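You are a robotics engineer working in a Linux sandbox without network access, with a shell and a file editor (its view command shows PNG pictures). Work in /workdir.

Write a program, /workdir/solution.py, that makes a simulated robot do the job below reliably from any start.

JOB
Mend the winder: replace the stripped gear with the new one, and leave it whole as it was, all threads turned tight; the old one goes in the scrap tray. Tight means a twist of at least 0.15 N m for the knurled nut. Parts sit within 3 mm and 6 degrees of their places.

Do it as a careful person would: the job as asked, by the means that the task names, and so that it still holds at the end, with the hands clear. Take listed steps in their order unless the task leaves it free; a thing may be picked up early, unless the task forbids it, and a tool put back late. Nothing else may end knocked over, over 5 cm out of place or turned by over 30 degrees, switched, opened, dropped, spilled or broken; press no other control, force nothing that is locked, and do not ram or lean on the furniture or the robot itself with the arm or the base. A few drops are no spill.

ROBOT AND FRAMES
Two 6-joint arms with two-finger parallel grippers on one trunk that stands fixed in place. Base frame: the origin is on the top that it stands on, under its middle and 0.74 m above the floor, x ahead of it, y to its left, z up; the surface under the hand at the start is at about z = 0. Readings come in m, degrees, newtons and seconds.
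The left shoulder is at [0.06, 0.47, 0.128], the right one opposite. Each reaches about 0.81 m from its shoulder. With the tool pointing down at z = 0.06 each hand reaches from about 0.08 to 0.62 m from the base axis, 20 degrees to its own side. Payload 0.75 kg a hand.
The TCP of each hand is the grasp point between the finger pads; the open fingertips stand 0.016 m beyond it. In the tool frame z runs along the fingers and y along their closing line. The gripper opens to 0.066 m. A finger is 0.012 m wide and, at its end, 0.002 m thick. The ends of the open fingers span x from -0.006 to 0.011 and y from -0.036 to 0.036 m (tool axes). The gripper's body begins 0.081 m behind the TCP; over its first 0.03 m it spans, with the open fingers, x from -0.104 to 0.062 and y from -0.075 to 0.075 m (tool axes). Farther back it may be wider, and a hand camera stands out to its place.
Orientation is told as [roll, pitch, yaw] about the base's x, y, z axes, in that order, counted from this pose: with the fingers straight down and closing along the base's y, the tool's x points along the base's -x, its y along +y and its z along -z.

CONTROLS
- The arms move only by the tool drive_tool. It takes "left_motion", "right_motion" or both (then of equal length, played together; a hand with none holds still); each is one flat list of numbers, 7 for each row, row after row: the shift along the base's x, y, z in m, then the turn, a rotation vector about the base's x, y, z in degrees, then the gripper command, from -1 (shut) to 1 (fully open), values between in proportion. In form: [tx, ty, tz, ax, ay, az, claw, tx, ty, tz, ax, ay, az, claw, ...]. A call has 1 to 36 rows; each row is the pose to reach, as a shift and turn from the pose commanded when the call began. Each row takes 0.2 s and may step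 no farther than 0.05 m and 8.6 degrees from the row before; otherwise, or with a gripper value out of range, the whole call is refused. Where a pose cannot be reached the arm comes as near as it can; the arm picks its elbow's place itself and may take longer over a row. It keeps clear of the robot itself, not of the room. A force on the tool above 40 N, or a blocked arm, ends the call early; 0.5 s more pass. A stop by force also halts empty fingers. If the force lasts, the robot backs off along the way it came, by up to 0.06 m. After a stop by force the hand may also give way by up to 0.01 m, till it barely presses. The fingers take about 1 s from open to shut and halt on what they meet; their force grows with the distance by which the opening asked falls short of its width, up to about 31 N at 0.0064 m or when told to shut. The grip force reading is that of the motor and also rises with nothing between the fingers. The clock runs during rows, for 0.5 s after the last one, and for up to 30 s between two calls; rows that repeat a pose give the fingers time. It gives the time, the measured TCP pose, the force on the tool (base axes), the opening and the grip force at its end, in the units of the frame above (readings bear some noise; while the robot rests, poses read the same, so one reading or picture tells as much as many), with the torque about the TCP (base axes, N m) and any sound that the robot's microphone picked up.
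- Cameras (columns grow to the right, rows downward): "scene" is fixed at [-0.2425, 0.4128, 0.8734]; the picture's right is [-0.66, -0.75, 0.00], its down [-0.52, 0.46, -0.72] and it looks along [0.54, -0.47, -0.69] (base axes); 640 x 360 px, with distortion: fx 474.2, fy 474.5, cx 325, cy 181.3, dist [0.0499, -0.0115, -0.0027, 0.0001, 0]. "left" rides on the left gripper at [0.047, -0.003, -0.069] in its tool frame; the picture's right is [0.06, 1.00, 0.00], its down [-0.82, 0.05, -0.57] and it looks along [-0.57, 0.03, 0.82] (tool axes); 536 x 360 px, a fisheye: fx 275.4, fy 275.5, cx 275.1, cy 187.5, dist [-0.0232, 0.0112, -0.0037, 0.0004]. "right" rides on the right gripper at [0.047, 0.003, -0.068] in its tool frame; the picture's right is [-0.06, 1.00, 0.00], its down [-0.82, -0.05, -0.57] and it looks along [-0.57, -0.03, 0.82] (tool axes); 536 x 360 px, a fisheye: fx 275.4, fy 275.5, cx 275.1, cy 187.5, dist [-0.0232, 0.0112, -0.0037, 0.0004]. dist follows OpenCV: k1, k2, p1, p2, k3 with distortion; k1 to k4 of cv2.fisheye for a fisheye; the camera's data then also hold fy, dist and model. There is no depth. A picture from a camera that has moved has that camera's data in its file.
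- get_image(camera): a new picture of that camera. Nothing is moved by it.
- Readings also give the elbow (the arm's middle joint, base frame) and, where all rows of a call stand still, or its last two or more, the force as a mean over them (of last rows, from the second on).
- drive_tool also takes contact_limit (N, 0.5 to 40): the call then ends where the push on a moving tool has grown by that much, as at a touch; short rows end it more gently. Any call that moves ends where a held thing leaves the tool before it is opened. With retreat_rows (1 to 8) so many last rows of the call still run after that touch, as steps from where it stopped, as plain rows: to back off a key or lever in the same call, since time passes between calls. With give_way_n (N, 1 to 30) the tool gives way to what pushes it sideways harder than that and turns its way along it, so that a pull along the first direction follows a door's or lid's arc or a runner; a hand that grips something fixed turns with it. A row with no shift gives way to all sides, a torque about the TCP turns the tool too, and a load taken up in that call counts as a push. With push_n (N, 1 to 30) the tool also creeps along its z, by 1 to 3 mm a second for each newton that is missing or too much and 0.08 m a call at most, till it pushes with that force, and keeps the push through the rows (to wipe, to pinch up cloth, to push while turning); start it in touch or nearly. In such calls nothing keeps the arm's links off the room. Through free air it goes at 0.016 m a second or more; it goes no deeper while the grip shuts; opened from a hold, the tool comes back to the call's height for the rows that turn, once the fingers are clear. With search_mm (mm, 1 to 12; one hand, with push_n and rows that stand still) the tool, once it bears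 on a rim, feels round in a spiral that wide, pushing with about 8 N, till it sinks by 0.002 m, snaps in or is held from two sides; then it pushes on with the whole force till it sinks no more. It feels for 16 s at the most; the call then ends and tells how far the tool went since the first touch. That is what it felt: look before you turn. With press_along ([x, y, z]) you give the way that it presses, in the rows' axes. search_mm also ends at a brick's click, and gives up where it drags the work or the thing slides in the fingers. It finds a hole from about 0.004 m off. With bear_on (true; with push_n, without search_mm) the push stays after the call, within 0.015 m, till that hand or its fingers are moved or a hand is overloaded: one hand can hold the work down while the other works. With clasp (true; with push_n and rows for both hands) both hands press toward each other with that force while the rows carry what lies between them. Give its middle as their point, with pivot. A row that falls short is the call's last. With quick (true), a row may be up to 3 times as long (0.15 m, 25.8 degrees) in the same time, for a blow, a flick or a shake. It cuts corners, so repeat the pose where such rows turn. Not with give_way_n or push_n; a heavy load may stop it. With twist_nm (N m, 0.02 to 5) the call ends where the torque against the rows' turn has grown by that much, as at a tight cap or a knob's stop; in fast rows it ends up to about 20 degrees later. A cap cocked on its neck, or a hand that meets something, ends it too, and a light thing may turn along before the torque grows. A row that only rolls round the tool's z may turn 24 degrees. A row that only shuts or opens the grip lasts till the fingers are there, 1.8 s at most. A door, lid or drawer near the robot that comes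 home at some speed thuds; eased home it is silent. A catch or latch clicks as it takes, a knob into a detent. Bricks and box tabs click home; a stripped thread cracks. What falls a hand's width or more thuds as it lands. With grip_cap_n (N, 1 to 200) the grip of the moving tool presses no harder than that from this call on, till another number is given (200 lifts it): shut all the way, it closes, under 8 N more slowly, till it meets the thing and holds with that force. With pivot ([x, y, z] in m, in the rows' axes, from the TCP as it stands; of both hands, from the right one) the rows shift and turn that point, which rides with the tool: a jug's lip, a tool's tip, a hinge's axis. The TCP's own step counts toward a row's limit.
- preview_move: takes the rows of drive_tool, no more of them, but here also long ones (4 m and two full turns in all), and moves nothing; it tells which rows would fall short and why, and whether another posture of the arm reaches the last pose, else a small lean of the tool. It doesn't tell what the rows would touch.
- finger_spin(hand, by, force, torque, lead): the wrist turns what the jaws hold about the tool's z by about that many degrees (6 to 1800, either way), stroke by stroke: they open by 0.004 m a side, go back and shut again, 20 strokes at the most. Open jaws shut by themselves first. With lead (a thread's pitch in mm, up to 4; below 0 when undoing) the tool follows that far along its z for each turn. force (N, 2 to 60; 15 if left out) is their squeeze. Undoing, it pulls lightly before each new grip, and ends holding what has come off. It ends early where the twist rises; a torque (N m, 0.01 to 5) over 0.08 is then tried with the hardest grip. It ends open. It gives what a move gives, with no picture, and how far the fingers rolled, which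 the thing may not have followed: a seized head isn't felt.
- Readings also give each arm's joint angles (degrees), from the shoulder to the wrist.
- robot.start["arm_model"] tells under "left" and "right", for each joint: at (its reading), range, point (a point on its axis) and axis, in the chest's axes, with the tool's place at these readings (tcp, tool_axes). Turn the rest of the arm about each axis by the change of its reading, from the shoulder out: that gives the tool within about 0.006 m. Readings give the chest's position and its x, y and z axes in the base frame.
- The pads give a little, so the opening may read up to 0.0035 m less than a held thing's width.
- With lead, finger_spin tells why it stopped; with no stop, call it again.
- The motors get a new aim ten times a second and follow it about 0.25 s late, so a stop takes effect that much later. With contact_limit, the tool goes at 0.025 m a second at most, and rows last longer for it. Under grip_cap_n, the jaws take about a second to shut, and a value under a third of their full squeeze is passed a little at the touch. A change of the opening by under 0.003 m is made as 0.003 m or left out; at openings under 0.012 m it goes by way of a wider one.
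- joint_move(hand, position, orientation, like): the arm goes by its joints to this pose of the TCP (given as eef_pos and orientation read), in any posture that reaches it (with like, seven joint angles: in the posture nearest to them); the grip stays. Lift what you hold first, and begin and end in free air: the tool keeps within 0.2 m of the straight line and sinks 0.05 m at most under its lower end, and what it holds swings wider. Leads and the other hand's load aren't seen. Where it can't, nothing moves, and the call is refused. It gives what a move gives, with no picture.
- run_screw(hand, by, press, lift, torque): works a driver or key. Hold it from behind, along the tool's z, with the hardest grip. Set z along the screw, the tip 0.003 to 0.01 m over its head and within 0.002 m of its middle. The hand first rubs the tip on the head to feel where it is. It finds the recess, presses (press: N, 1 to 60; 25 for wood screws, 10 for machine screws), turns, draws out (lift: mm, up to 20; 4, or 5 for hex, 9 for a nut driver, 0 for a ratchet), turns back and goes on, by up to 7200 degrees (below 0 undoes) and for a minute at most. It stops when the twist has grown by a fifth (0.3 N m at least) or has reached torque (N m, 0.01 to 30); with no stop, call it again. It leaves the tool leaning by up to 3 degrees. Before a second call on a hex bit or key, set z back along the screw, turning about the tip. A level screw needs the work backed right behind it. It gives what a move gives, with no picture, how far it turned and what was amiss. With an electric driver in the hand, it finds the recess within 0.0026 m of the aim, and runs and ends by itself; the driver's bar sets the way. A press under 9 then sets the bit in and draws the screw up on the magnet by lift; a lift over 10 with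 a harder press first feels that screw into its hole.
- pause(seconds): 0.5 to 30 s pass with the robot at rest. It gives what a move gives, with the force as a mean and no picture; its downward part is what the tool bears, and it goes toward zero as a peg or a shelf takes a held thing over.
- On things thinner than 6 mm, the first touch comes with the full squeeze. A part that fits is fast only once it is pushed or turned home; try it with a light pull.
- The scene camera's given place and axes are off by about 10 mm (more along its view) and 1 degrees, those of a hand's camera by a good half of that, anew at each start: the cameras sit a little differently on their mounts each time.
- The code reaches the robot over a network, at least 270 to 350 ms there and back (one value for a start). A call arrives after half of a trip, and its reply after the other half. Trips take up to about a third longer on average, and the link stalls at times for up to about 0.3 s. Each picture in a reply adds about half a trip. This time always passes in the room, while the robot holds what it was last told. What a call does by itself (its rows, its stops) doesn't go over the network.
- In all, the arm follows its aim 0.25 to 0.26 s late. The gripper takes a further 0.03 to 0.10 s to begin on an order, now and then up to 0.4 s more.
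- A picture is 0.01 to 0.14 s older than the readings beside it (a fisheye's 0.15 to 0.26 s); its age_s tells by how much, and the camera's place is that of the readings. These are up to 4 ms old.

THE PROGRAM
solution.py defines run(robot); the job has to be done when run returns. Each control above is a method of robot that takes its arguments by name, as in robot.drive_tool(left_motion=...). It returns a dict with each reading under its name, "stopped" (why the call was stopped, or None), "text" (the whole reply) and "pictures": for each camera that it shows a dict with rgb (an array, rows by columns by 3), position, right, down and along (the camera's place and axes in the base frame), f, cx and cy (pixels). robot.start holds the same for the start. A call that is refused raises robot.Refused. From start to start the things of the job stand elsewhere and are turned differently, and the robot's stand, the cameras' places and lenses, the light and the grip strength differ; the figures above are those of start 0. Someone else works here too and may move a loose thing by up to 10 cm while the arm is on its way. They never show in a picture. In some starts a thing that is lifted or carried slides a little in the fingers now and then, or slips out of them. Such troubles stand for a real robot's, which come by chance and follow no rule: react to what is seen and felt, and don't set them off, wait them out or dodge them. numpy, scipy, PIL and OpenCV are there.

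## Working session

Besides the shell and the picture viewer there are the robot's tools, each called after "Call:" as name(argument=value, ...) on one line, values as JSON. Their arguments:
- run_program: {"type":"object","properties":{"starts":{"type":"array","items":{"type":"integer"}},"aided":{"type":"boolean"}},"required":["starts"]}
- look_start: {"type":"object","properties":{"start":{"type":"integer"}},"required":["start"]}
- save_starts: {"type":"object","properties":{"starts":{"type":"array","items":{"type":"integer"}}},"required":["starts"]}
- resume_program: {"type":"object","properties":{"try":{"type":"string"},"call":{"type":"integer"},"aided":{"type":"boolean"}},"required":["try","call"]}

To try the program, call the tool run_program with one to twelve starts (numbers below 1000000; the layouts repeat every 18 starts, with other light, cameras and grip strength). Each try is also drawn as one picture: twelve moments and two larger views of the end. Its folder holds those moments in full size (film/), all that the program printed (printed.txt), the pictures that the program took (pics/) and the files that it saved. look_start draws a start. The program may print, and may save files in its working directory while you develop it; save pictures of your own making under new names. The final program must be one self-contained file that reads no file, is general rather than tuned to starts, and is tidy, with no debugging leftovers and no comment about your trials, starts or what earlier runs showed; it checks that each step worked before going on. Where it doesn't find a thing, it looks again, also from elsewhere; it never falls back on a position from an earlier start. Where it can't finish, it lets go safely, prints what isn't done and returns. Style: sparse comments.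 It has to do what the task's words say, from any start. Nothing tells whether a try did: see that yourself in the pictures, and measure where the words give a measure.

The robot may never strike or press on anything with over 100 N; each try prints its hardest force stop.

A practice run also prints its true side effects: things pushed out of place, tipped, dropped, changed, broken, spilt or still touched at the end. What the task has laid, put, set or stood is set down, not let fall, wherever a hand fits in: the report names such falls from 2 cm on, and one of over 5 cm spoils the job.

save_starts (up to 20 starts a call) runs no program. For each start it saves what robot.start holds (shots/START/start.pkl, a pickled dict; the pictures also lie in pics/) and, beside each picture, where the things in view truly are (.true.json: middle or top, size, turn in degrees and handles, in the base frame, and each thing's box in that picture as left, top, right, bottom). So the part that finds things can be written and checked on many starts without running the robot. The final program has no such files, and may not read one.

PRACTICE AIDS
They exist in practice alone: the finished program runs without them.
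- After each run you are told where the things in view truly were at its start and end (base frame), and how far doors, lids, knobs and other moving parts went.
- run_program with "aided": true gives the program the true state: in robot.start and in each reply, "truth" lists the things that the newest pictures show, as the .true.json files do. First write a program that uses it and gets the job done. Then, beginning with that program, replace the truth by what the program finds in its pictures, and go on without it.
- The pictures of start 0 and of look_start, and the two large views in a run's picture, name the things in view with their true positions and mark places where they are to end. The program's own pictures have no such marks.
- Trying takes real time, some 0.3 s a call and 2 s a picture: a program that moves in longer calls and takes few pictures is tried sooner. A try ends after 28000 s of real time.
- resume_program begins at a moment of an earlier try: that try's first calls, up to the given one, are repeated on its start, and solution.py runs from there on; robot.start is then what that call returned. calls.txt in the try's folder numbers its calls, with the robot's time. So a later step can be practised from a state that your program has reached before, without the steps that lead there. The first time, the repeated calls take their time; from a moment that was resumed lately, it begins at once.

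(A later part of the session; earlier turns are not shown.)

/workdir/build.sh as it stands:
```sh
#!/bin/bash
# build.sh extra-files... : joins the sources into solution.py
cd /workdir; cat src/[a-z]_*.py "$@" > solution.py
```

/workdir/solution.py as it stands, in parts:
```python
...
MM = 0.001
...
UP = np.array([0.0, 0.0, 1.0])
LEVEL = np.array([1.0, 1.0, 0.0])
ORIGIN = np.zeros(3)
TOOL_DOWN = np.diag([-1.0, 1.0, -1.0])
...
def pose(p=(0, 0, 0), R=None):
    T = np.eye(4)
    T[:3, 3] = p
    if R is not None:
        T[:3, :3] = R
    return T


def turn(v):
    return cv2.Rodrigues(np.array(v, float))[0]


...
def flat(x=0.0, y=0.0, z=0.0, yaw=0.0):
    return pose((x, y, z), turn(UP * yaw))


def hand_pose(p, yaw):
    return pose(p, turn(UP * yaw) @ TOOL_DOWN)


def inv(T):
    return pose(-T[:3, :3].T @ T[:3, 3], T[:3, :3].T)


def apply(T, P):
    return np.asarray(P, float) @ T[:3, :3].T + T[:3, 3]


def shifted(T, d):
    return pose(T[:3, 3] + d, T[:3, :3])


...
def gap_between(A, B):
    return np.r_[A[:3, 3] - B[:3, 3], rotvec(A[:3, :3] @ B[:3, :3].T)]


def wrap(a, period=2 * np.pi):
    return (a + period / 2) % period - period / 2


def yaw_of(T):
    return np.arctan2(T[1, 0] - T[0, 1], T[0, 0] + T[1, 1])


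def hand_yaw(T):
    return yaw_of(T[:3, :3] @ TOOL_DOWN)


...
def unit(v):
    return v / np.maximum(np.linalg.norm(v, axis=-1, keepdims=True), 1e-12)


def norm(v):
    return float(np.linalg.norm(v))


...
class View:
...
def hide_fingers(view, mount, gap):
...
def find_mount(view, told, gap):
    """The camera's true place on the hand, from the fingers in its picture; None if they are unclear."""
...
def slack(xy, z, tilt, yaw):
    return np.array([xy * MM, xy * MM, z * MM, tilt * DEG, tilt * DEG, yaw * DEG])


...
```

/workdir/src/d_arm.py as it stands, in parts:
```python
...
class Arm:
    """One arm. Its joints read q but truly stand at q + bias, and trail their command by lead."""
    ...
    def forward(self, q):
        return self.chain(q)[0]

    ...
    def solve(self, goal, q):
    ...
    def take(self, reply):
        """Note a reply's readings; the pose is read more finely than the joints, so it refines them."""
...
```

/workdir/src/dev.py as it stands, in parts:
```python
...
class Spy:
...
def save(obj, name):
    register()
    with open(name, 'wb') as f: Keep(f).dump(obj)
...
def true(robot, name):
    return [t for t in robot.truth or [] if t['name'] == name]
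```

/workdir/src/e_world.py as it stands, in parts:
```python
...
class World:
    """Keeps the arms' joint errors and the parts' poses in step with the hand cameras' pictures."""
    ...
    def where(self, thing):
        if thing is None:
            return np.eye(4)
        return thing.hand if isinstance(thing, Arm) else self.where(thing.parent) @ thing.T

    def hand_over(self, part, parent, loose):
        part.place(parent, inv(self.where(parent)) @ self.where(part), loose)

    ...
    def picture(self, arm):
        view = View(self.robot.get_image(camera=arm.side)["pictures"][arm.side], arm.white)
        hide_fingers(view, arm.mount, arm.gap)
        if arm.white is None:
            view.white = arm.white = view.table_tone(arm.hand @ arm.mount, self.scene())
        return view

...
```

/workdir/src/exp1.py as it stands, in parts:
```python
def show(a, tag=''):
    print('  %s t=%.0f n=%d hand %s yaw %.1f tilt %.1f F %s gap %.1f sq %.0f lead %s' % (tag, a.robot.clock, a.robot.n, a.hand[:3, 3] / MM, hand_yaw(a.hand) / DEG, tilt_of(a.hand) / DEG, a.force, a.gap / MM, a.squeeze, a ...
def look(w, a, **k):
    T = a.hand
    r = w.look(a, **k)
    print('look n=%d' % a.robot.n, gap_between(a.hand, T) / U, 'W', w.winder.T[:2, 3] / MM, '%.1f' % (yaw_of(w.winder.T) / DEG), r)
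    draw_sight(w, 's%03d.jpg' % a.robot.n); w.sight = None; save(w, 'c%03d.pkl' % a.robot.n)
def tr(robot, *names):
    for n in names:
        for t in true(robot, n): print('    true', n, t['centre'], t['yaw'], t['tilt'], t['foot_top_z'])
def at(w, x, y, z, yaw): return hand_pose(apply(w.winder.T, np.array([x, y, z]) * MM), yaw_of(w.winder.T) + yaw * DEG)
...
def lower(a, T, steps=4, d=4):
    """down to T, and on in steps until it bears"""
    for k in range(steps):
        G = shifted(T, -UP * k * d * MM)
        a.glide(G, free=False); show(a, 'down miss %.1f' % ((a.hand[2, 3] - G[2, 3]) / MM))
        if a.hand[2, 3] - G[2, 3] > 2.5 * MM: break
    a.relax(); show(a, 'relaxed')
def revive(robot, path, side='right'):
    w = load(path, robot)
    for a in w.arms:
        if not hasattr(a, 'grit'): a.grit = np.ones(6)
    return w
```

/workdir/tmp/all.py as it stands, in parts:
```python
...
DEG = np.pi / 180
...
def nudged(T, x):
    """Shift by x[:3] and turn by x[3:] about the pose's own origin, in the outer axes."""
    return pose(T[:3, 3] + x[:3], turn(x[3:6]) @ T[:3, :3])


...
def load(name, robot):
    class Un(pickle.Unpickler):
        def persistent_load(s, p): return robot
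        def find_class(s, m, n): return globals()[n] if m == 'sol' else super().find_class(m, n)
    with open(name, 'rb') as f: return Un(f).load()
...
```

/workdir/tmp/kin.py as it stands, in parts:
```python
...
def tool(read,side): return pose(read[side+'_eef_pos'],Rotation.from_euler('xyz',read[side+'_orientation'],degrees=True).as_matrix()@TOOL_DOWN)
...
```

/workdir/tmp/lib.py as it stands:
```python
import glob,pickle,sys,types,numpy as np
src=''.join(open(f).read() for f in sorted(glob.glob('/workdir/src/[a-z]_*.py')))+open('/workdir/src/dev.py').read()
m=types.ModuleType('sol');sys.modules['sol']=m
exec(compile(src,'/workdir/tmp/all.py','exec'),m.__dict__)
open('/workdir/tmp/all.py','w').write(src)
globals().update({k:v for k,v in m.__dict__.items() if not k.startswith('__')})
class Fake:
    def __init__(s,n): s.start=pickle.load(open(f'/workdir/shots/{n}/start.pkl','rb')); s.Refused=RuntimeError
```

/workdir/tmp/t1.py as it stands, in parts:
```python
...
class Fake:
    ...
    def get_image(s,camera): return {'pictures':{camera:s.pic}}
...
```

View /workdir/tmp/a.png

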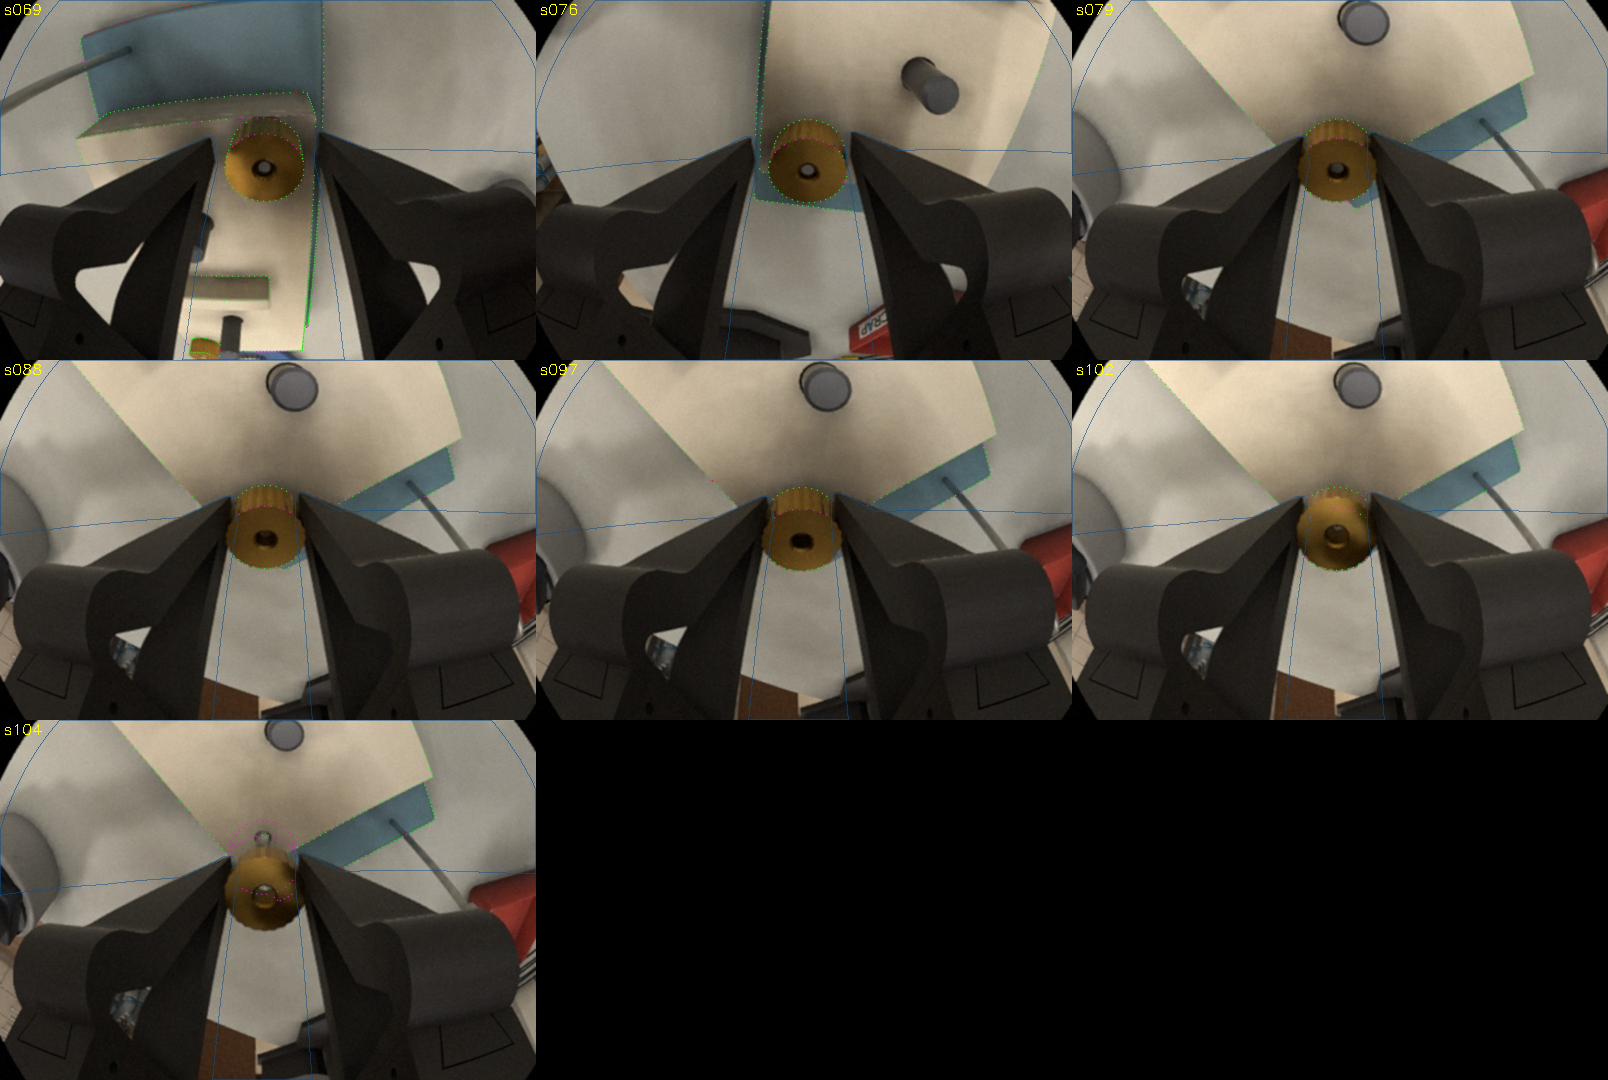

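```bash
cd /workdir && cat > tmp/fr6.py <<'E'
from lib import *
rb=Fake(int(sys.argv[1]));a=Arm(rb,'right')
log=pickle.load(open(sys.argv[2],'rb'));prev=None
for n,name,k,r in log:
    if name=='get_image' or 'right_eef_pos' not in r: continue
    q0=a.q;a.take(r)
    if prev and name=='drive_tool' and int(sys.argv[3])<=n<=int(sys.argv[4]):
        row=np.array(k['right_motion'][-7:]);T=a.forward(q0)
        dc=a.solve(nudged(T,np.r_[row[:3],row[3:6]*DEG]),q0)-q0
        print(n,len(k['right_motion'])//7,'cmd',dc/DEG,'got',(a.q-q0)/DEG, r['right_eef_pos'])
    prev=1
E
PYTHONPATH=$PYTHONPATH:tmp python3 tmp/fr6.py 10 runs/010_start10/log.pkl 65 75;PYTHONPATH=$PYTHONPATH:tmp python3 tmp/fr6.py 10 runs/009_start10/log.pkl 23 61; python3 - <<'E'
import pickle
for s in range(0,36,2):
    d=pickle.load(open(f'shots/{s}/start.pkl','rb'));print(s,d['left_orientation'],d['right_orientation'],d['left_eef_pos'],d['right_eef_pos'])
E
```

```text
66 1 cmd [-0.    0.   -0.   -0.23 -0.45 -0.3 ] got [ 0.04  0.24 -0.41 -0.06  0.18 -0.76] [0.1716, -0.1197, 0.0651]
67 1 cmd [ 0.   -0.    0.   -0.25  0.31  1.15] got [-0.05  0.06 -0.15 -0.45  0.24  0.53] [0.1732, -0.1201, 0.0654]
68 1 cmd [-0.   -0.   -0.    0.58  0.32 -0.7 ] got [-0.   -0.01 -0.    0.29  0.21  0.06] [0.1722, -0.1206, 0.0654]
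70 1 cmd [ 0.   -0.    0.    0.    0.17 -0.13] got [ 0.01  0.03 -0.06  0.    0.01  0.01] [0.1722, -0.1203, 0.0655]
71 1 cmd [-0.   -0.    0.   -0.3   0.25 -0.11] got [-0.01 -0.01 -0.02  0.03  0.52 -0.16] [0.1717, -0.1219, 0.0656]
72 1 cmd [ 0.    0.    0.   -0.04 -0.6   0.69] got [ 0.02  0.03 -0.02 -0.39 -0.33  0.23] [0.173, -0.121, 0.0656]
73 1 cmd [ 0.    0.    0.    0.61  0.46 -0.75] got [ 0.11 -0.03 -0.02  0.28 -0.   -0.03] [0.1716, -0.1204, 0.0659]
74 1 cmd [ 0.    0.   -0.   -0.49  0.17  0.73] got [-0.05  0.05 -0.03  0.24  0.39 -0.29] [0.1709, -0.1215, 0.0656]
75 10 cmd [ -0.15   0.32  -0.47   0.37   0.65 169.98] got [  0.13   1.7   -2.37   0.13   3.53 169.93] [0.1701, -0.1211, 0.0654]
23 1 cmd [ 0.86  5.77 -5.63 -0.68 -1.41  2.27] got [ 0.91  5.68 -4.46 -0.46 -1.43  1.27] [0.2265, 0.0026, 0.1012]
25 3 cmd [-0.    0.99  3.42  0.28 -3.78 -1.17] got [ 0.02  0.82  2.77  0.26 -4.1  -0.48] [0.2256, 0.0036, 0.0802]
26 1 cmd [ 0.01 -0.01  0.02 -0.07 -0.33  0.87] got [0.01 0.26 0.06 0.01 0.03 0.2 ] [0.2253, 0.003, 0.0776]
27 1 cmd [-0.01 -1.47 -0.9   0.01  0.44  0.12] got [-0.01  0.05 -1.   -0.09  0.8   0.21] [0.2263, 0.0048, 0.0822]
28 1 cmd [ 0.02  1.94  0.12 -0.04  0.04 -0.69] got [-0.03  0.18  0.07  0.08 -0.54 -0.22] [0.2267, 0.0061, 0.0803]
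29 1 cmd [ 0.   -0.01  0.01  0.03  0.65  0.68] got [ 0.03  0.3  -0.01  0.    0.52  0.41] [0.2258, 0.0043, 0.0776]
30 1 cmd [-0.01 -1.42 -0.76 -0.04  0.51 -0.52] got [ 0.    0.   -0.64 -0.03  1.15 -0.31] [0.2256, 0.0034, 0.0807]
31 1 cmd [0. 0. 0. 0. 0. 0.] got [-0.13 -0.03 -0.08 -0.15 -0.05 -0.09] [0.2273, 0.0034, 0.0814]
33 1 cmd [-0.12 -0.7   0.05 -0.64  0.23  0.82] got [ 0.02 -0.09  0.04 -0.1  -0.02  0.17] [0.2274, 0.0033, 0.082]
34 2 cmd [-0.   -0.43 -1.23 -0.    1.34  0.03] got [-0.01 -0.87 -0.69 -0.26  1.07  0.26] [0.2284, 0.0032, 0.0931]
35 2 cmd [-0.   -0.56 -1.4  -0.01  1.96  0.04] got [ 0.02 -0.25 -1.83 -0.04  2.22  0.11] [0.2286, 0.0039, 0.1046]
37 2 cmd [-0.01 -1.28 -5.55  0.01  6.88  0.07] got [ 0.02 -1.12 -6.01  0.02  6.97 -0.05] [0.2287, 0.0047, 0.1455]
39 18 cmd [-54.78  -6.46  38.35   1.17 -30.8   44.8 ] got [-53.43  -8.77  37.65  -1.58 -29.02  48.07] [0.462, -0.3518, 0.0303]
41 11 cmd [ 1.05  2.35  2.31  0.48 -4.62 -2.22] got [ 0.55  0.65  1.19 -0.18 -1.88 -1.17] [0.4588, -0.3489, 0.0205]
42 2 cmd [0. 0. 0. 0. 0. 0.] got [-0.   -0.    0.01  0.14  0.87 -0.4 ] [0.4558, -0.3496, 0.0203]
43 1 cmd [0. 0. 0. 0. 0. 0.] got [ 0.01 -0.01  0.02  0.15 -0.02  0.01] [0.4556, -0.3491, 0.0203]
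45 2 cmd [-0.83 -6.55 -4.4   1.23  9.85 -0.6 ] got [-0.61 -5.76 -4.07  0.88  9.85 -0.57] [0.4546, -0.3522, 0.0794]
47 18 cmd [ 54.87  16.4  -28.37  -0.84  13.02 -45.67] got [ 53.39  16.23 -30.08   1.1   13.81 -47.5 ] [0.2285, 0.0074, 0.1007]
49 15 cmd [ 1.19 -1.5   3.26 -1.88 -2.81 73.29] got [ 1.29 -1.84  3.5  -2.32 -2.17 73.55] [0.2229, 0.0016, 0.099]
51 13 cmd [ -0.41 -24.31  37.62   2.36 -14.12 -73.14] got [ -0.44 -24.59  36.94   3.34 -13.14 -73.79] [0.174, -0.1231, 0.0976]
53 6 cmd [ 1.03  3.15  2.78  0.25 -5.53  4.04] got [ 0.66  3.28  2.9   0.21 -5.91  3.92] [0.1696, -0.121, 0.0639]
55 1 cmd [-0.06  0.13 -0.43 -0.44  0.55 -0.47] got [ 0.37  0.12 -0.13 -0.72  0.29 -0.21] [0.1692, -0.1212, 0.0637]
56 1 cmd [-0.    0.01 -0.    0.71 -0.55 -0.71] got [-0.23  0.04 -0.08  0.45  0.12 -0.49] [0.1694, -0.1213, 0.0638]
57 1 cmd [ 0.   -0.01 -0.2  -0.71  0.66  1.02] got [ 0.12  0.06 -0.07 -0.25  0.08  0.58] [0.1694, -0.1212, 0.0637]
58 1 cmd [-0.01  0.03 -0.01  0.97 -0.73 -1.41] got [-0.14 -0.02  0.02  0.24 -0.03 -0.38] [0.1696, -0.1213, 0.0637]
59 1 cmd [-0.01 -2.06 -0.13 -0.86 -0.01  1.25] got [-0.12 -0.57 -0.03 -0.06 -0.36 -0.09] [0.1711, -0.1196, 0.0676]
61 1 cmd [0. 0. 0. 0. 0. 0.] got [-0.15 -0.05 -0.01 -0.25 -0.15 -0.  ] [0.1729, -0.1195, 0.068]
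0 [0.1, 1.2, 0.1] [-0.2, 0.9, -0.1] [0.3957, 0.4696, 0.2593] [0.3053, -0.4291, 0.2674]
2 [0.0, 1.1, -0.3] [-0.5, 0.9, 0.1] [0.3968, 0.4705, 0.3033] [0.3315, -0.341, 0.3096]
4 [0.1, 0.9, 0.0] [0.0, 0.9, 0.1] [0.3, 0.4694, 0.3067] [0.3462, -0.4611, 0.3125]
6 [0.0, 1.1, -0.1] [-0.1, 0.9, 0.4] [0.3956, 0.4712, 0.2598] [0.3739, -0.4695, 0.2674]
8 [-0.1, 1.0, 0.0] [-0.5, 0.8, 0.1] [0.3001, 0.4712, 0.3117] [0.2787, -0.3127, 0.3172]
10 [0.1, 1.1, -0.2] [-0.2, 0.9, 0.0] [0.3961, 0.4704, 0.2615] [0.3013, -0.447, 0.2678]
12 [0.0, 1.1, 0.1] [-0.1, 1.1, 0.2] [0.3957, 0.4715, 0.2587] [0.4019, -0.4379, 0.2663]
14 [0.1, 0.9, 0.0] [-0.6, 0.8, 0.0] [0.3005, 0.4693, 0.3243] [0.267, -0.3231, 0.3586]
16 [-0.1, 1.1, 0.0] [-0.1, 1.1, 0.0] [0.3966, 0.4714, 0.2913] [0.3717, -0.4602, 0.2978]
18 [0.0, 1.0, 0.1] [-0.1, 1.1, -0.1] [0.3964, 0.4693, 0.2965] [0.3887, -0.4497, 0.3034]
20 [0.0, 0.9, -0.3] [-0.3, 1.0, 0.0] [0.3001, 0.4699, 0.3241] [0.3411, -0.4127, 0.336]
22 [0.1, 1.1, 0.0] [-0.2, 0.7, 0.1] [0.3959, 0.4689, 0.2609] [0.2907, -0.3897, 0.268]
24 [0.0, 1.1, -0.1] [-0.5, 0.9, 0.2] [0.3958, 0.4712, 0.26] [0.3261, -0.3423, 0.2672]
26 [-0.1, 1.0, 0.0] [-0.2, 0.9, 0.0] [0.3003, 0.4712, 0.3214] [0.3223, -0.4264, 0.327]
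28 [0.1, 0.9, -0.3] [-0.4, 0.9, 0.1] [0.3002, 0.47, 0.3243] [0.3164, -0.3602, 0.3348]
30 [-0.1, 1.1, 0.1] [-0.6, 0.7, 0.2] [0.3963, 0.4716, 0.2921] [0.3083, -0.2828, 0.3001]
32 [0.0, 0.9, 0.0] [-0.6, 0.6, 0.1] [0.3968, 0.4686, 0.3004] [0.2989, -0.2932, 0.3061]
34 [-0.1, 1.0, 0.0] [-0.6, 0.8, 0.0] [0.3005, 0.4709, 0.3241] [0.2649, -0.3249, 0.3594]
```

```bash
cd /workdir && python3 - <<'E'
import json
print(open('runs/009_start10/pics/003_right.json').read())
E
cat > src/d_arm.py <<'E'


# ---------------------------------------------------------------- arms

JOINTS = [0, 1, 3, 4, 5, 6]
OPEN = 0.066


def read_pose(reply, side):
    R = Rotation.from_euler("xyz", reply[side + "_orientation"], degrees=True).as_matrix()
    return pose(reply[side + "_eef_pos"], R @ TOOL_DOWN)


class Arm:
    """One arm. Its joints read q and truly stand at q + bias; they are told aim, which is q + sag + lead."""

    def __init__(self, robot, side):
        self.robot, self.side = robot, side
        start = robot.start
        model, chest = start["arm_model"][side], np.array(start["chest position"])
        self.zero = np.array(model["at"])[JOINTS] * DEG
        self.points = np.array(model["point"])[JOINTS] + chest
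        self.axes = unit(np.array(model["axis"])[JOINTS])
        u, _, vt = np.linalg.svd(np.array(model["tool_axes"]).T)
        self.tool = pose(model["tcp"] + chest, u @ vt)
        self.shoulder = self.points[1]
        self.length = norm(self.points[2] - self.points[1]) + norm(self.points[4] - self.points[2])
        self.wrist = norm(self.tool[:3, 3] - self.points[4])
        self.bias, self.sag = np.zeros(6), np.array([0, -0.5, -0.5, 0, -0.1, 0]) * DEG
        self.take(start)
        read = read_pose(start, side)
        self.reckon(hand_pose(ORIGIN, np.round(hand_yaw(read) / (5 * DEG)) * 5 * DEG))
        self.mount = self.told_mount = inv(read) @ View(start["pictures"][side]).told
        self.seen_at, self.opening, self.white = self.q, self.gap, None

    def chain(self, q):
        T, points, axes = np.eye(4), [], []
        for p, a, angle in zip(self.points, self.axes, q - self.zero):
            points.append(apply(T, p))
            axes.append(T[:3, :3] @ a)
            R = turn(a * angle)
            T = T @ pose(p - R @ p, R)
        return T @ self.tool, np.array(points), np.array(axes)

    def forward(self, q):
        return self.chain(q)[0]

    def jacobian(self, q):
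        T, points, axes = self.chain(q)
        return T, np.vstack([np.cross(axes, T[:3, 3] - points).T, axes.T])

    def solve(self, goal, q):
        for _ in range(25):
            T, J = self.jacobian(q)
            step = np.linalg.solve(J.T @ J + 2e-5 * np.eye(6), J.T @ gap_between(goal, T))
            q = q + step * min(1, 0.3 / max(norm(step), 1e-9))
            if norm(step) < 1e-4:
                break
        return q

    def refine(self, q, read, spread):
        T, J = self.jacobian(q)
        w = 1 / np.array([0.1 * MM] * 3 + [0.06 * DEG] * 3) ** 2
        self.q = q + np.linalg.solve((J.T * w) @ J + np.eye(6) / spread ** 2, (J.T * w) @ gap_between(read, T))

    def take(self, reply):
        """Note a reply's readings; the pose is read more finely than the joints, so it refines them."""
        side, self.reply = self.side, reply
        self.refine(np.array(reply[side + "_joint angles"])[JOINTS] * DEG, read_pose(reply, side), 0.08 * DEG)
        self.gap, self.squeeze = reply[side + "_finger_gap"], reply[side + "_grasp_force"]
        self.force, self.torque = np.array(reply[side + "_wrist_force"]), np.array(reply[side + "_ft_torque"])

    def reckon(self, turned):
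        """Where the command lies after a call that moved it by itself: it keeps its turn and is slack."""
        self.command = pose(self.forward(self.q + self.sag)[:3, 3], turned[:3, :3])
        self.aim = self.solve(self.command, self.q + self.sag)

    @property
    def hand(self):
        return self.forward(self.q + self.bias)

    @property
    def lead(self):
        return self.aim - self.q - self.sag

    def wrist_at(self, T):
        return T[:3, 3] - self.wrist * T[:3, 2]

    def spare_reach(self, T):
        return self.length - norm(self.wrist_at(T) - self.shoulder)

    def within_reach(self, T, margin):
        out = self.wrist_at(T) - self.shoulder
        most = np.sqrt((self.length - margin) ** 2 - out[2] ** 2)
        return shifted(T, out * LEVEL * min(0, most / norm(out[:2]) - 1))

    def bearing(self, p):
        return np.arctan2(p[1] - self.shoulder[1], p[0] - self.shoulder[0])

    def posture(self, goal):
        """True joint angles for a pose with the hand about upright, the wrist's roll wrapped into its range."""
        bearing = self.bearing(goal[:3, 3])
        return self.solve(goal, np.array([bearing, 0.2, 1.4, 0, 1.5, wrap(bearing - hand_yaw(goal))]))

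    def friction(self, q):
        """How far each joint trails its command while it moves; the shoulder's share grows with its load."""
        out = norm((self.chain(q)[1][4] - self.shoulder)[:2])
        return np.array([0.17, 0.05 + 1.5 * out, 0.45, 0.13, 0.14, 0.28]) * DEG

    def drive(self, rows, **options):
        """rows: shifts and turns from the present command, each with an opening."""
        motion = [round(float(v), 5) for d, gap in rows for v in (*d[:3], *d[3:] / DEG, 2 * gap / OPEN - 1)]
        self.take(self.robot.drive_tool(**{self.side + "_motion": motion}, **options))
        self.opening, self.command = rows[-1][1], nudged(self.command, rows[-1][0])
        if self.reply["stopped"]:
            twist = hand_yaw(self.forward(self.q + self.sag)) - hand_yaw(self.command)
            self.reckon(self.command @ flat(yaw=-twist))
        elif "push_n" in options:
            self.reckon(self.command)
        return not self.reply["stopped"]

    def send(self, aims, opening=None, **options):
        """Drive through joint commands, a row for each or more where one would be too long."""
        opening, poses = min(OPEN, self.opening if opening is None else opening), [self.command]
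        for aim in aims:
            last = poses[-1]
            d = gap_between(self.forward(aim), last)
            n = int(np.ceil(max(norm(d[:3]) / 0.048, norm(d[3:]) / (8.4 * DEG), 1e-6)))
            poses += [nudged(last, d * k / n) for k in range(1, n + 1)]
        self.aim = aims[-1]
        while len(poses) > 1:
            steps = [gap_between(T, self.command) for T in poses[1:37]]
            n = next((k for k, d in enumerate(steps) if norm(d[3:]) > 170 * DEG), len(steps))
            if not self.drive([(d, opening) for d in steps[:n]], **options):
                return False
            poses = poses[n:]
        return True

    def run(self, path, free=True, **options):
        """Take the joints through a path of readings, with their commands set ahead by the friction."""
        start = q = self.q
        lead, aims = self.lead.clip(-self.friction(q), self.friction(q)), []
        for goal in path:
            going = np.abs(goal - q) > 0.03 * DEG
            lead = np.where(going, np.sign(goal - q) * self.friction(goal), lead)
            q = np.where(going, goal, q)
            aims.append(q + lead + self.sag)
        if not self.send(aims, **options):
            return False
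        if free:
            slipped = np.abs(np.vstack([path, self.q]) - start).max(0) > 0.4 * DEG
            band = 2.5 * self.friction(q)
            self.sag = self.aim - self.q - np.where(slipped, lead, self.lead.clip(-band, band))
        return True

    def line(self, goals, pace):
        path, T, q = [], self.hand, self.q + self.bias
        for goal in goals:
            d = gap_between(goal, T)
            n = int(np.ceil(max(norm(d[:3]) / pace, norm(d[3:]) / (7.5 * DEG), 1e-6)))
            for k in range(1, n + 1):
                q = self.solve(self.within_reach(nudged(T, d * k / n), 0.001), q)
                path.append(q - self.bias)
            T = goal
        return path

    def move(self, *goals, pace=0.035, rest=2, **options):
        """Along straight lines through the goals."""
        path = self.line(goals, pace)
        return self.run(path + path[-1:] * rest, **options)

    def travel(self, goal, height, pace=0.04, **options):
        """Up to the given height, across, and down to the goal."""
        here = self.hand
        start, end = (self.within_reach(shifted(T, UP * max(0, height - T[2, 3])), 0.012) for T in (here, goal))
        sweep = (self.posture(end) - self.q - self.bias) @ [1, 0, 0, 0, 0, -1]
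        sweep += wrap(hand_yaw(end) - hand_yaw(start) - sweep)
        d = gap_between(nudged(end, np.r_[0, 0, 0, UP * -sweep]), start)
        between = [nudged(nudged(start, d * t), np.r_[0, 0, 0, UP * sweep * t]) for t in (1 / 3, 2 / 3) if abs(sweep) > 2]
        goals = [start] * (norm(gap_between(start, here)) > 0.004) + between + [end]
        return self.move(*goals, *[goal] * (norm(gap_between(goal, end)) > 1e-4), pace=pace, **options)

    def by_wrist(self, goal, point, level=0.0):
        """The goal, tipped a little about a point of the hand so that the stiff big joints need not turn back."""
        pivot, wrist = apply(goal, point), self.wrist_at(self.hand)
        stem = self.wrist_at(goal) - pivot
        if norm((wrist - pivot - stem) * LEVEL) > 3.5 * MM:
            return goal
        new = (wrist - pivot) * LEVEL
        new[2] = np.sqrt(stem @ stem - new @ new)
        R = turn(np.cross(unit(stem), unit(new)))
        rise = wrist[2] - pivot[2] - new[2]
        return pose(pivot + R @ (goal[:3, 3] - pivot) + UP * rise * (abs(rise) < level), R @ goal[:3, :3])

    def glide(self, goal, point=ORIGIN, pace=0.008, **options):
        return self.move(self.by_wrist(goal, point), pace=pace, **options)

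    def settle(self, goal, point=ORIGIN, close=0.7 * MM, level=2 * MM, tries=3):
        """Edge up to a nearby pose. A joint sticks on a very short step, so it takes a run-up for one."""
        for left in range(tries, -1, -1):
            miss, twist = apply(goal, point) - apply(self.hand, point), gap_between(goal, self.hand)[3:]
            if norm(miss[:2]) < close and abs(miss[2]) < level and norm(twist * [1, 1, 2]) < 1.3 * DEG:
                return True
            if left:
                step = self.solve(self.by_wrist(goal, point, level), self.q + self.bias) - self.q - self.bias
                step[np.abs(step) < np.array([0.05, 0.05, 0.05, 0.06, 0.06, 0.15]) * DEG] = 0
                back = np.where(np.abs(step) < 0.45 * DEG, -0.45 * DEG * np.sign(step), 0)
                self.run([self.q + back] * 2 * back.any() + [self.q + step] * 3)
        return False

    def jaws(self, opening, **options):
        return self.send([self.aim], opening, **options)

    def relax(self, **options):
        return self.send([self.q + self.sag] * 2, **options)

    def roll(self, *steps, pace=23 * DEG, **options):
        """Steps along and about the wrist's own axis: each a reading for its roll, an opening and a rise."""
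        axis, rows = self.command[:3, 2], []
        last = self.aim[5], self.opening, 0
        for angle, opening, rise in steps:
            n = int(np.ceil(abs(angle - last[0]) / pace))
            for a in np.linspace(last[0], angle, n + 1)[1:] if n else [angle]:
                rows.append((np.r_[-axis * rise, axis * (a - self.aim[5])], opening))
            last = angle, opening, rise
        done = self.drive(rows, **options)
        self.aim = self.solve(self.command, np.r_[self.aim[:5], last[0]] if done else self.aim)
        return done

    def spin(self, **options):
        self.take(self.robot.finger_spin(hand=self.side, **options))
        self.reckon(self.command @ flat(yaw=hand_yaw(self.command) - hand_yaw(self.forward(self.q + self.sag))))
        self.opening = self.gap
        return self.reply["text"]
E
python3 - <<'E'
s=open('/workdir/src/e_world.py').read()
s=s.replace("""        hide_fingers(view, arm.mount, arm.gap)
""","""        arm.refine(arm.q, view.told @ inv(arm.told_mount), 0.3 * DEG)
        hide_fingers(view, arm.mount, arm.gap)
""")
open('/workdir/src/e_world.py','w').write(s)
E
cat > src/run1.py <<'E'
S = 160 * DEG
def unscrew(w, a, nut, x, y, spot):
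    robot = a.robot
    yaw = (a.bearing(apply(w.winder.T, [x * MM, y * MM, 0])) - S - yaw_of(w.winder.T)) / DEG
    a.travel(at(w, x, y, 92, yaw), 0.14, opening=0.04); look(w, a)
    G = at(w, x, y, 68, yaw)
    a.move(G, pace=0.01); look(w, a); settle(a, G); a.relax(); show(a, 'at nut')
    nut.slack = slack(0, 2, 0, 0); up = 0
    for k in range(10):
        z = a.hand[2, 3] if k == 0 else z + 0.9 * MM
        d = 0 if k == 0 else -5 * MM + 0.9 * MM
        first = [(-S, 0, d), (-S, 0.034, d), (S, 0.034, d), (S, 0.034, d)] if k else []
        a.roll(*first, (a.aim[5] if k == 0 else S, 0, d), (-S, 0, d), (-S, 0, d + 5 * MM), (-S, 0, d + 5 * MM))
        show(a, 'stroke rise %.1f' % ((a.hand[2, 3] - z) / MM))
        if k >= 4: look(w, a); tr(robot, 'knurled nut')
        if k >= 5 and a.hand[2, 3] - z > 3.2 * MM: break
    w.hand_over(nut, a, slack(1.5, 2, 4, 0))
    a.glide(shifted(a.hand, UP * 20 * MM), free=False); show(a); look(w, a); tr(robot, 'knurled nut'); print(gap_between(nut.T, pose(R=TOOL_DOWN)) / U)
    park(w, a, nut, flat(*spot, 0, 0), 0.04); tr(robot, 'knurled nut')

def park(w, a, part, T, opening, keep_yaw=False, height=0.15):
    G = T @ inv(part.T)
    if not keep_yaw: G = hand_pose(G[:3, 3], a.bearing(T[:3, 3]) + np.clip(a.q[5], -1, 1) * -1)
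    a.travel(shifted(G, UP * 0.012), height); look(w, a, parts=[part]); lower(a, shifted(G, -UP * 0.002))
    a.jaws(opening); w.hand_over(part, None, slack(2, 1, 2, 3)); show(a)
    a.move(shifted(G, UP * 0.045)); look(w, a, parts=[part])

def run(robot):
    robot = Spy(robot); w = World(robot); a = w.right; P = w.parts
    t = true(robot, 'yarn winder')[0]; w.winder.T = flat(*t['centre'][:2], 0, t['yaw'] * DEG)
    w.doubt[20:, 20:] = np.diag([1 * MM, 1 * MM, 1 * DEG]) ** 2
    try:
        a.travel(at(w, 10, 0, 210, 180), 0.24); show(a)
        a.mount = find_mount(View(robot.get_image(camera='right')['pictures']['right']), a.mount, a.gap)
        look(w, a, wide=True)
        a.move(at(w, 41, 0, 170, 180), opening=0.05); show(a); look(w, a)
        a.move(at(w, 41, 0, 125, 180), pace=0.015); look(w, a); settle(a, at(w, 41, 0, 125, 180))
        a.jaws(0); show(a, 'shut'); look(w, a)
        w.hand_over(P['cone'], a, slack(1, 1, 1.5, 0))
        a.glide(at(w, 41, 0, 155, 180), free=False); show(a, 'pulled')
        park(w, a, P['cone'], flat(0.43, -0.46, 0, 0), 0.06, height=0.18); tr(robot, 'winding cone')
        a.travel(at(w, -55, 0, 125, 180), 0.15, opening=0.04); look(w, a)
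        a.move(at(w, -55, 0, 83, 180), pace=0.015); look(w, a); settle(a, at(w, -55, 0, 83, 180))
        a.jaws(0); show(a, 'shut'); look(w, a)
        w.hand_over(P['crank'], a, slack(1, 1, 1.5, 2))
        a.glide(at(w, -55, 0, 110, 180), free=False); show(a, 'pulled')
        rest = flat(0.42, -0.34, 0, 200 * DEG) @ pose((-0.012, 0, 0), turn([0, -19 * DEG, 0])) @ pose((0.012, 0, 0))
        park(w, a, P['crank'], rest, 0.04, True); tr(robot, 'winder crank')
        unscrew(w, a, P['cone nut'], 77, -33, (0.40, -0.22))
        unscrew(w, a, P['crank nut'], -105.1, 33, (0.40, -0.14))
        a.travel(at(w, -5, 0, 110, 90), 0.14, opening=0.03); look(w, a)
        a.move(at(w, -5, 0, 68, 90), pace=0.015); look(w, a); settle(a, at(w, -5, 0, 68, 90))
        a.jaws(0); show(a, 'shut'); look(w, a)
        w.hand_over(P['cover'], a, slack(1, 1, 1, 1))
        for z in (78, 92, 112):
            a.glide(at(w, -5, 0, z, 90), free=False); show(a, 'pulled'); look(w, a); tr(robot, 'gear cover', 'crank gear', 'spindle gear')
        park(w, a, P['cover'], flat(0.125, -0.29, 0, -90 * DEG), 0.03, True, 0.16); tr(robot, 'gear cover')
        for T in (at(w, 0, 0, 140, 90), at(w, 0, 0, 100, 90), at(w, 60, 0, 100, 135), at(w, 0, 0, 100, 180), at(w, -60, 0, 100, 180), at(w, -60, 0, 100, 270), at(w, 0, 0, 90, 270), at(w, 60, 0, 100, 270)):
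            a.travel(T, 0.14, opening=0.066); look(w, a, parts=[w.winder])
        for t in robot.truth: print(t)
        save(w, 'end.pkl')
    finally:
        save(robot.log, 'log.pkl')
E
python3 - <<'E'
s=open('/workdir/src/exp1.py').read()
s=s[:s.index('def revive')]+'''def revive(robot, path):
    return load(path, robot)
'''
open('/workdir/src/exp1.py','w').write(s)
E
./build.sh src/dev.py src/exp1.py src/run1.py; python3 -c "import runpy;runpy.run_path('solution.py')"
```

```text
{"position": [0.2098, -0.1241, 0.2781], "right": [-0.973, 0.2309, 0.0029], "down": [0.1901, 0.7937, 0.5779], "along": [0.1311, 0.5628, -0.8161], "f": 275.4, "cx": 275.1, "cy": 187.5, "fy": 275.5, "dist": [-0.0232, 0.0112, -0.0037, 0.0004], "model": "fisheye", "age_s": 0.254}
```

```bash
cd /workdir && sed -i 's/flat(0.42, -0.34, 0, 200 \* DEG)/flat(0.43, -0.35, 0, 270 * DEG)/; s/flat(0.125, -0.29, 0, -90 \* DEG)/flat(0.12, -0.28, 0, 0)/; s/(0.40, -0.22))/(0.40, -0.20))/; s/(0.40, -0.14))/(0.40, -0.12))/' src/run1.py && ./build.sh src/dev.py src/exp1.py src/run1.py
```

```text
(no output)
```

Call:
run_program(starts=[10,28], aided=true)

```text
start 10: the program crashed; ended at 10 s after 7 calls; force stops 0; side effects: none; picture: runs/011_start10/film.png
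truly, at the start (base frame, m): yarn winder middle [0.223, -0.065, 0.058], turned -100.0 degrees; crank gear middle [0.232, -0.01, 0.048], turned -100.0 degrees; new gear middle [0.284, 0.201, 0.017], turned -78.0 degrees; gear cover middle [0.225, -0.05, 0.055], turned -100.0 degrees; knurled nut middle [0.273, 0.033, 0.056], turned -100.0 degrees; knurled nut middle [0.177, -0.135, 0.056], turned -100.0 degrees; winder crank middle [0.236, 0.012, 0.089], turned -100.0 degrees; winding cone middle [0.216, -0.105, 0.103], turned -100.0 degrees; scrap tray inside top [0.288, -0.386, 0.004], turned -117.0 degrees; scrap tray middle [0.288, -0.386, 0.018], turned -117.0 degrees; yellow plug middle [0.222, -0.553, 0.006], turned -130.0 degrees; yellow plug lead middle [0.354, -0.567, 0.002]; yellow plug middle [0.222, -0.581, 0.006], turned 109.0 degrees; white plug middle [0.222, -0.601, 0.006], turned 129.0 degrees; white plug lead middle [0.354, -0.615, 0.002]; white plug middle [0.222, -0.629, 0.006], turned 104.0 degrees
truly, at the end (base frame, m): yarn winder middle [0.223, -0.065, 0.058], turned -100.0 degrees; new gear middle [0.284, 0.201, 0.017], turned -78.0 degrees; gear cover middle [0.225, -0.05, 0.055], turned -100.0 degrees; knurled nut middle [0.273, 0.033, 0.056], turned -100.0 degrees; knurled nut middle [0.177, -0.135, 0.056], turned -100.0 degrees; winder crank middle [0.236, 0.012, 0.089], turned -100.0 degrees; winding cone middle [0.216, -0.105, 0.103], turned -100.0 degrees; scrap tray middle [0.288, -0.386, 0.018], turned -117.0 degrees; blue spares tray middle [0.284, 0.201, 0.007], turned -78.0 degrees; winder leaflet middle [0.583, 0.107, 0.133], turned -100.0 degrees
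   t=4 n=1 hand [220.09 -75.82 211.7 ] yaw 80.0 tilt 0.4 F [1.1 2.6 1.4] gap 66.1 sq 0 lead [ 0.17 -0.69  0.45  0.17 -0.14 -0.28]
look n=3 [  3.36 -15.13   3.58  -2.     2.56  -3.1 ] W [222.89 -65.02] -99.9 {'winder': (6, 7), 'cover': (80, 82), 'cone nut': (37, 45), 'crank nut': (63, 64), 'crank': (123, 148), 'cone': (107, 160)}
   t=7 n=4 hand [ 217.91 -105.9   163.91] yaw 80.1 tilt 0.7 F [1.2 2.9 0.3] gap 50.0 sq 0 lead [ 0.17 -0.65  0.45 -0.13 -0.14 -0.28]
look n=5 [-1.29 -1.75 -0.14  0.11  0.1  -0.24] W [222.85 -65.03] -100.0 {'winder': (12, 12), 'cover': (175, 178), 'cone nut': (44, 49), 'crank nut': (63, 64), 'crank': (100, 145), 'cone': (119, 220)}
look n=7 [-1.85 -1.92 -0.   -0.03  0.01 -0.04] W [222.85 -65.03] -100.1 {'winder': (9, 9), 'cover': (138, 142), 'cone nut': (43, 54), 'crank nut': (55, 57), 'crank': (49, 104), 'cone': (113, 204)}
    miss [ 2.68 -0.83  0.09  0.07 -0.39 -0.18] lead [-0.05  1.03 -0.11  0.18  0.   -0.21]
Traceback (most recent call last):
  File "solution.py", line 912, in run
    a.move(at(w, 41, 0, 125, 180), pace=0.015); look(w, a); settle(a, at(w, 41, 0, 125, 180))
                                                            ~~~~~~^^^^^^^^^^^^^^^^^^^^^^^^^^^
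  File "solution.py", line 864, in settle
    a.settle(T, point, tries=1)
    ~~~~~~~~^^^^^^^^^^^^^^^^^^^
  File "solution.py", line 673, in settle
    self.run([self.q + back] * 2 * back.any() + [self.q + step] * 3)
             ~~~~~~~~~~~~~~~~~~~~^~~~~~~~~~~~
TypeError: can't multiply sequence by non-int of type 'numpy.bool'

start 28: the program crashed; ended at 9 s after 7 calls; force stops 0; side effects: none; picture: runs/011_start28/film.png
truly, at the start (base frame, m): yarn winder middle [0.223, -0.065, 0.058], turned -100.0 degrees; crank gear middle [0.232, -0.01, 0.048], turned -100.0 degrees; new gear middle [0.284, 0.201, 0.017], turned -78.0 degrees; gear cover middle [0.225, -0.05, 0.055], turned -100.0 degrees; knurled nut middle [0.273, 0.033, 0.056], turned -100.0 degrees; knurled nut middle [0.177, -0.135, 0.056], turned -100.0 degrees; winder crank middle [0.236, 0.012, 0.089], turned -100.0 degrees; winding cone middle [0.216, -0.105, 0.103], turned -100.0 degrees; scrap tray inside top [0.288, -0.386, 0.004], turned -117.0 degrees; scrap tray middle [0.288, -0.386, 0.018], turned -117.0 degrees; yellow plug middle [0.222, -0.553, 0.006], turned -130.0 degrees; yellow plug lead middle [0.354, -0.567, 0.002]; yellow plug middle [0.222, -0.581, 0.006], turned 109.0 degrees; white plug middle [0.222, -0.601, 0.006], turned 129.0 degrees; blue spares tray middle [0.284, 0.201, 0.007], turned -78.0 degrees; white plug lead middle [0.354, -0.615, 0.002]
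truly, at the end (base frame, m): yarn winder middle [0.223, -0.065, 0.058], turned -100.0 degrees; crank gear middle [0.232, -0.01, 0.048], turned -100.0 degrees; new gear middle [0.284, 0.201, 0.017], turned -78.0 degrees; gear cover middle [0.225, -0.05, 0.055], turned -100.0 degrees; knurled nut middle [0.273, 0.033, 0.056], turned -100.0 degrees; knurled nut middle [0.177, -0.135, 0.056], turned -100.0 degrees; winder crank middle [0.236, 0.012, 0.089], turned -100.0 degrees; winding cone middle [0.216, -0.105, 0.103], turned -100.0 degrees; scrap tray inside top [0.288, -0.386, 0.004], turned -117.0 degrees; scrap tray middle [0.288, -0.386, 0.018], turned -117.0 degrees; blue spares tray middle [0.284, 0.201, 0.007], turned -78.0 degrees; winder leaflet middle [0.583, 0.107, 0.133], turned -100.0 degrees
   t=4 n=1 hand [219.38 -76.49 209.7 ] yaw 80.3 tilt 0.2 F [0.1 1.2 1.5] gap 66.0 sq 0 lead [ 0.17 -0.69  0.45  0.09 -0.14 -0.28]
look n=3 [  3.74 -15.29   3.63  -1.99   3.78  -2.71] W [222.83 -65.01] -100.0 {'winder': (7, 9), 'cover': (152, 155), 'cone nut': (35, 44), 'crank nut': (66, 66), 'crank': (132, 155), 'cone': (96, 162)}
   t=6 n=4 hand [ 217.97 -102.99  167.05] yaw 79.9 tilt 0.3 F [2.4 3.6 0.9] gap 50.0 sq 0 lead [ 0.17 -0.65  0.45 -0.13 -0.14 -0.28]
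look n=5 [-1.65 -0.25 -0.22  0.02  0.01 -0.02] W [222.79 -65.02] -100.2 {'winder': (8, 8), 'cover': (170, 173), 'cone nut': (47, 50), 'crank nut': (65, 65), 'crank': (100, 144), 'cone': (120, 223)}
look n=7 [-1.83 -0.19 -0.24 -0.02 -0.09  0.03] W [222.77 -65.01] -100.3 {'winder': (9, 9), 'cover': (144, 147), 'cone nut': (44, 53), 'crank nut': (59, 66), 'crank': (55, 112), 'cone': (93, 208)}
    miss [ 2.02  0.47  1.72  0.2  -0.02  0.27] lead [-0.39  0.72  0.33  0.13 -0.15  0.06]
Traceback (most recent call last):
  File "solution.py", line 912, in run
    a.move(at(w, 41, 0, 125, 180), pace=0.015); look(w, a); settle(a, at(w, 41, 0, 125, 180))
                                                            ~~~~~~^^^^^^^^^^^^^^^^^^^^^^^^^^^
  File "solution.py", line 864, in settle
    a.settle(T, point, tries=1)
    ~~~~~~~~^^^^^^^^^^^^^^^^^^^
  File "solution.py", line 673, in settle
    self.run([self.q + back] * 2 * back.any() + [self.q + step] * 3)
             ~~~~~~~~~~~~~~~~~~~~^~~~~~~~~~~~
TypeError: can't multiply sequence by non-int of type 'numpy.bool'
```

```bash
cd /workdir && ls -l --time-style=full-iso runs/011_start*/*.jpg | awk '{print $7,$9}' | cut -c1-8,19-; cat > tmp/t3.py <<'E'
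from lib import *
for p,n in (('runs/011_start10',10),('runs/011_start28',28),('runs/009_start10',10)):
    rb=Fake(n);last=rb.start
    M0=inv(read_pose(last,'right'))@View(last['pictures']['right']).told
    print(p,M0[:3,3]/MM)
    for n,name,k,r in pickle.load(open(p+'/log.pkl','rb')):
        if 'right_eef_pos' in r: last=r
        if name=='get_image':
            T=View(r['pictures']['right']).told@inv(M0)
            print(n,gap_between(T,read_pose(last,'right'))/U,last['right_orientation'])
E
PYTHONPATH=$PYTHONPATH:tmp python3 tmp/t3.py
```

```text
01:25:07 runs/011_start10/s003.jpg
01:25:12 runs/011_start10/s005.jpg
01:25:17 runs/011_start10/s007.jpg
01:25:06 runs/011_start28/s003.jpg
01:25:11 runs/011_start28/s005.jpg
01:25:16 runs/011_start28/s007.jpg
runs/011_start10 [ 46.88   0.86 -68.38]
2 [-1.61 -1.42  0.17  0.07 -0.09 -0.01] [-0.3, -0.2, 80.0]
3 [-1.62 -1.44  0.05  0.06 -0.08 -0.  ] [-0.3, -0.2, 80.0]
5 [-1.53 -1.56  0.21  0.06 -0.06  0.08] [-2.5, -1.7, 83.6]
7 [-1.49 -1.91 -0.14  0.   -0.07 -0.  ] [-2.0, -2.2, 84.2]
runs/011_start28 [ 47.78   1.8  -68.47]
2 [-1.83 -0.13 -0.42 -0.07 -0.02  0.02] [-0.2, 0.0, 80.3]
3 [-1.83 -0.15 -0.43 -0.08 -0.02  0.02] [-0.2, 0.0, 80.3]
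5 [-1.63 -0.02 -0.15  0.01 -0.02  0.07] [-3.4, -2.2, 83.4]
7 [-1.65 -0.04 -0.11 -0.02  0.01  0.01] [-3.2, -2.3, 83.3]
runs/009_start10 [ 46.88   0.86 -68.38]
2 [-1.47 -1.8  -0.01  0.1  -0.06  0.07] [0.1, -0.1, 80.1]
3 [-1.59 -1.82 -0.12  0.08 -0.05  0.07] [0.1, -0.1, 80.1]
5 [-1.67 -2.14 -0.63 -0.05 -0.19  0.15] [-1.9, -1.9, 83.2]
7 [-1.44 -1.65  0.1   0.05 -0.05  0.06] [-2.4, -2.3, 83.8]
10 [-1.46 -1.53  0.2   0.11 -0.05  0.03] [-2.4, -2.0, 84.4]
13 [ 0.87 -0.12  0.1  -0.03  0.08 -0.01] [-0.3, -3.2, -26.5]
18 [ 1.02 -0.16  0.5   0.06  0.19 -0.01] [-0.4, -2.3, -26.1]
20 [-0.23 -0.17  0.06  0.01 -0.05 -0.03] [0.4, -3.4, 14.6]
22 [-1.76 -1.72 -0.67  0.08 -0.04  0.06] [-1.5, -2.7, 83.9]
24 [-1.7  -1.72 -0.1   0.04 -0.11  0.06] [-1.9, -2.9, 83.7]
32 [-1.47 -1.83  0.07  0.06 -0.05  0.07] [-1.7, -2.3, 83.9]
36 [-1.47 -1.74  0.23  0.03 -0.05  0.05] [-2.2, -2.7, 83.4]
38 [-1.15 -2.04  0.33  0.04 -0.11 -0.01] [-2.2, -2.8, 83.3]
40 [ 0.43  0.01 -0.39 -0.02  0.04 -0.03] [-0.2, -4.2, -16.6]
46 [ 0.39  0.24 -0.02  0.03  0.19  0.01] [-0.2, -3.2, -15.4]
48 [-1.13 -1.83 -0.26  0.03 -0.03  0.03] [-1.6, -2.3, 84.8]
50 [-0.27  0.12 -0.2   0.01  0.02  0.01] [1.0, -4.4, 13.1]
52 [-1.41 -1.8  -0.32  0.07 -0.11  0.02] [-0.9, -3.8, 85.7]
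54 [-1.35 -1.81  0.06  0.04 -0.13  0.07] [-0.4, -3.6, 82.3]
60 [-1.31 -1.71  0.2   0.13 -0.09  0.05] [-0.9, -4.1, 83.1]
62 [-1.4  -1.76  0.18  0.01 -0.08 -0.03] [-1.1, -4.3, 83.1]
64 [-1.53 -1.37 -0.03  0.08 -0.07  0.01] [-1.3, -5.2, 81.5]
```

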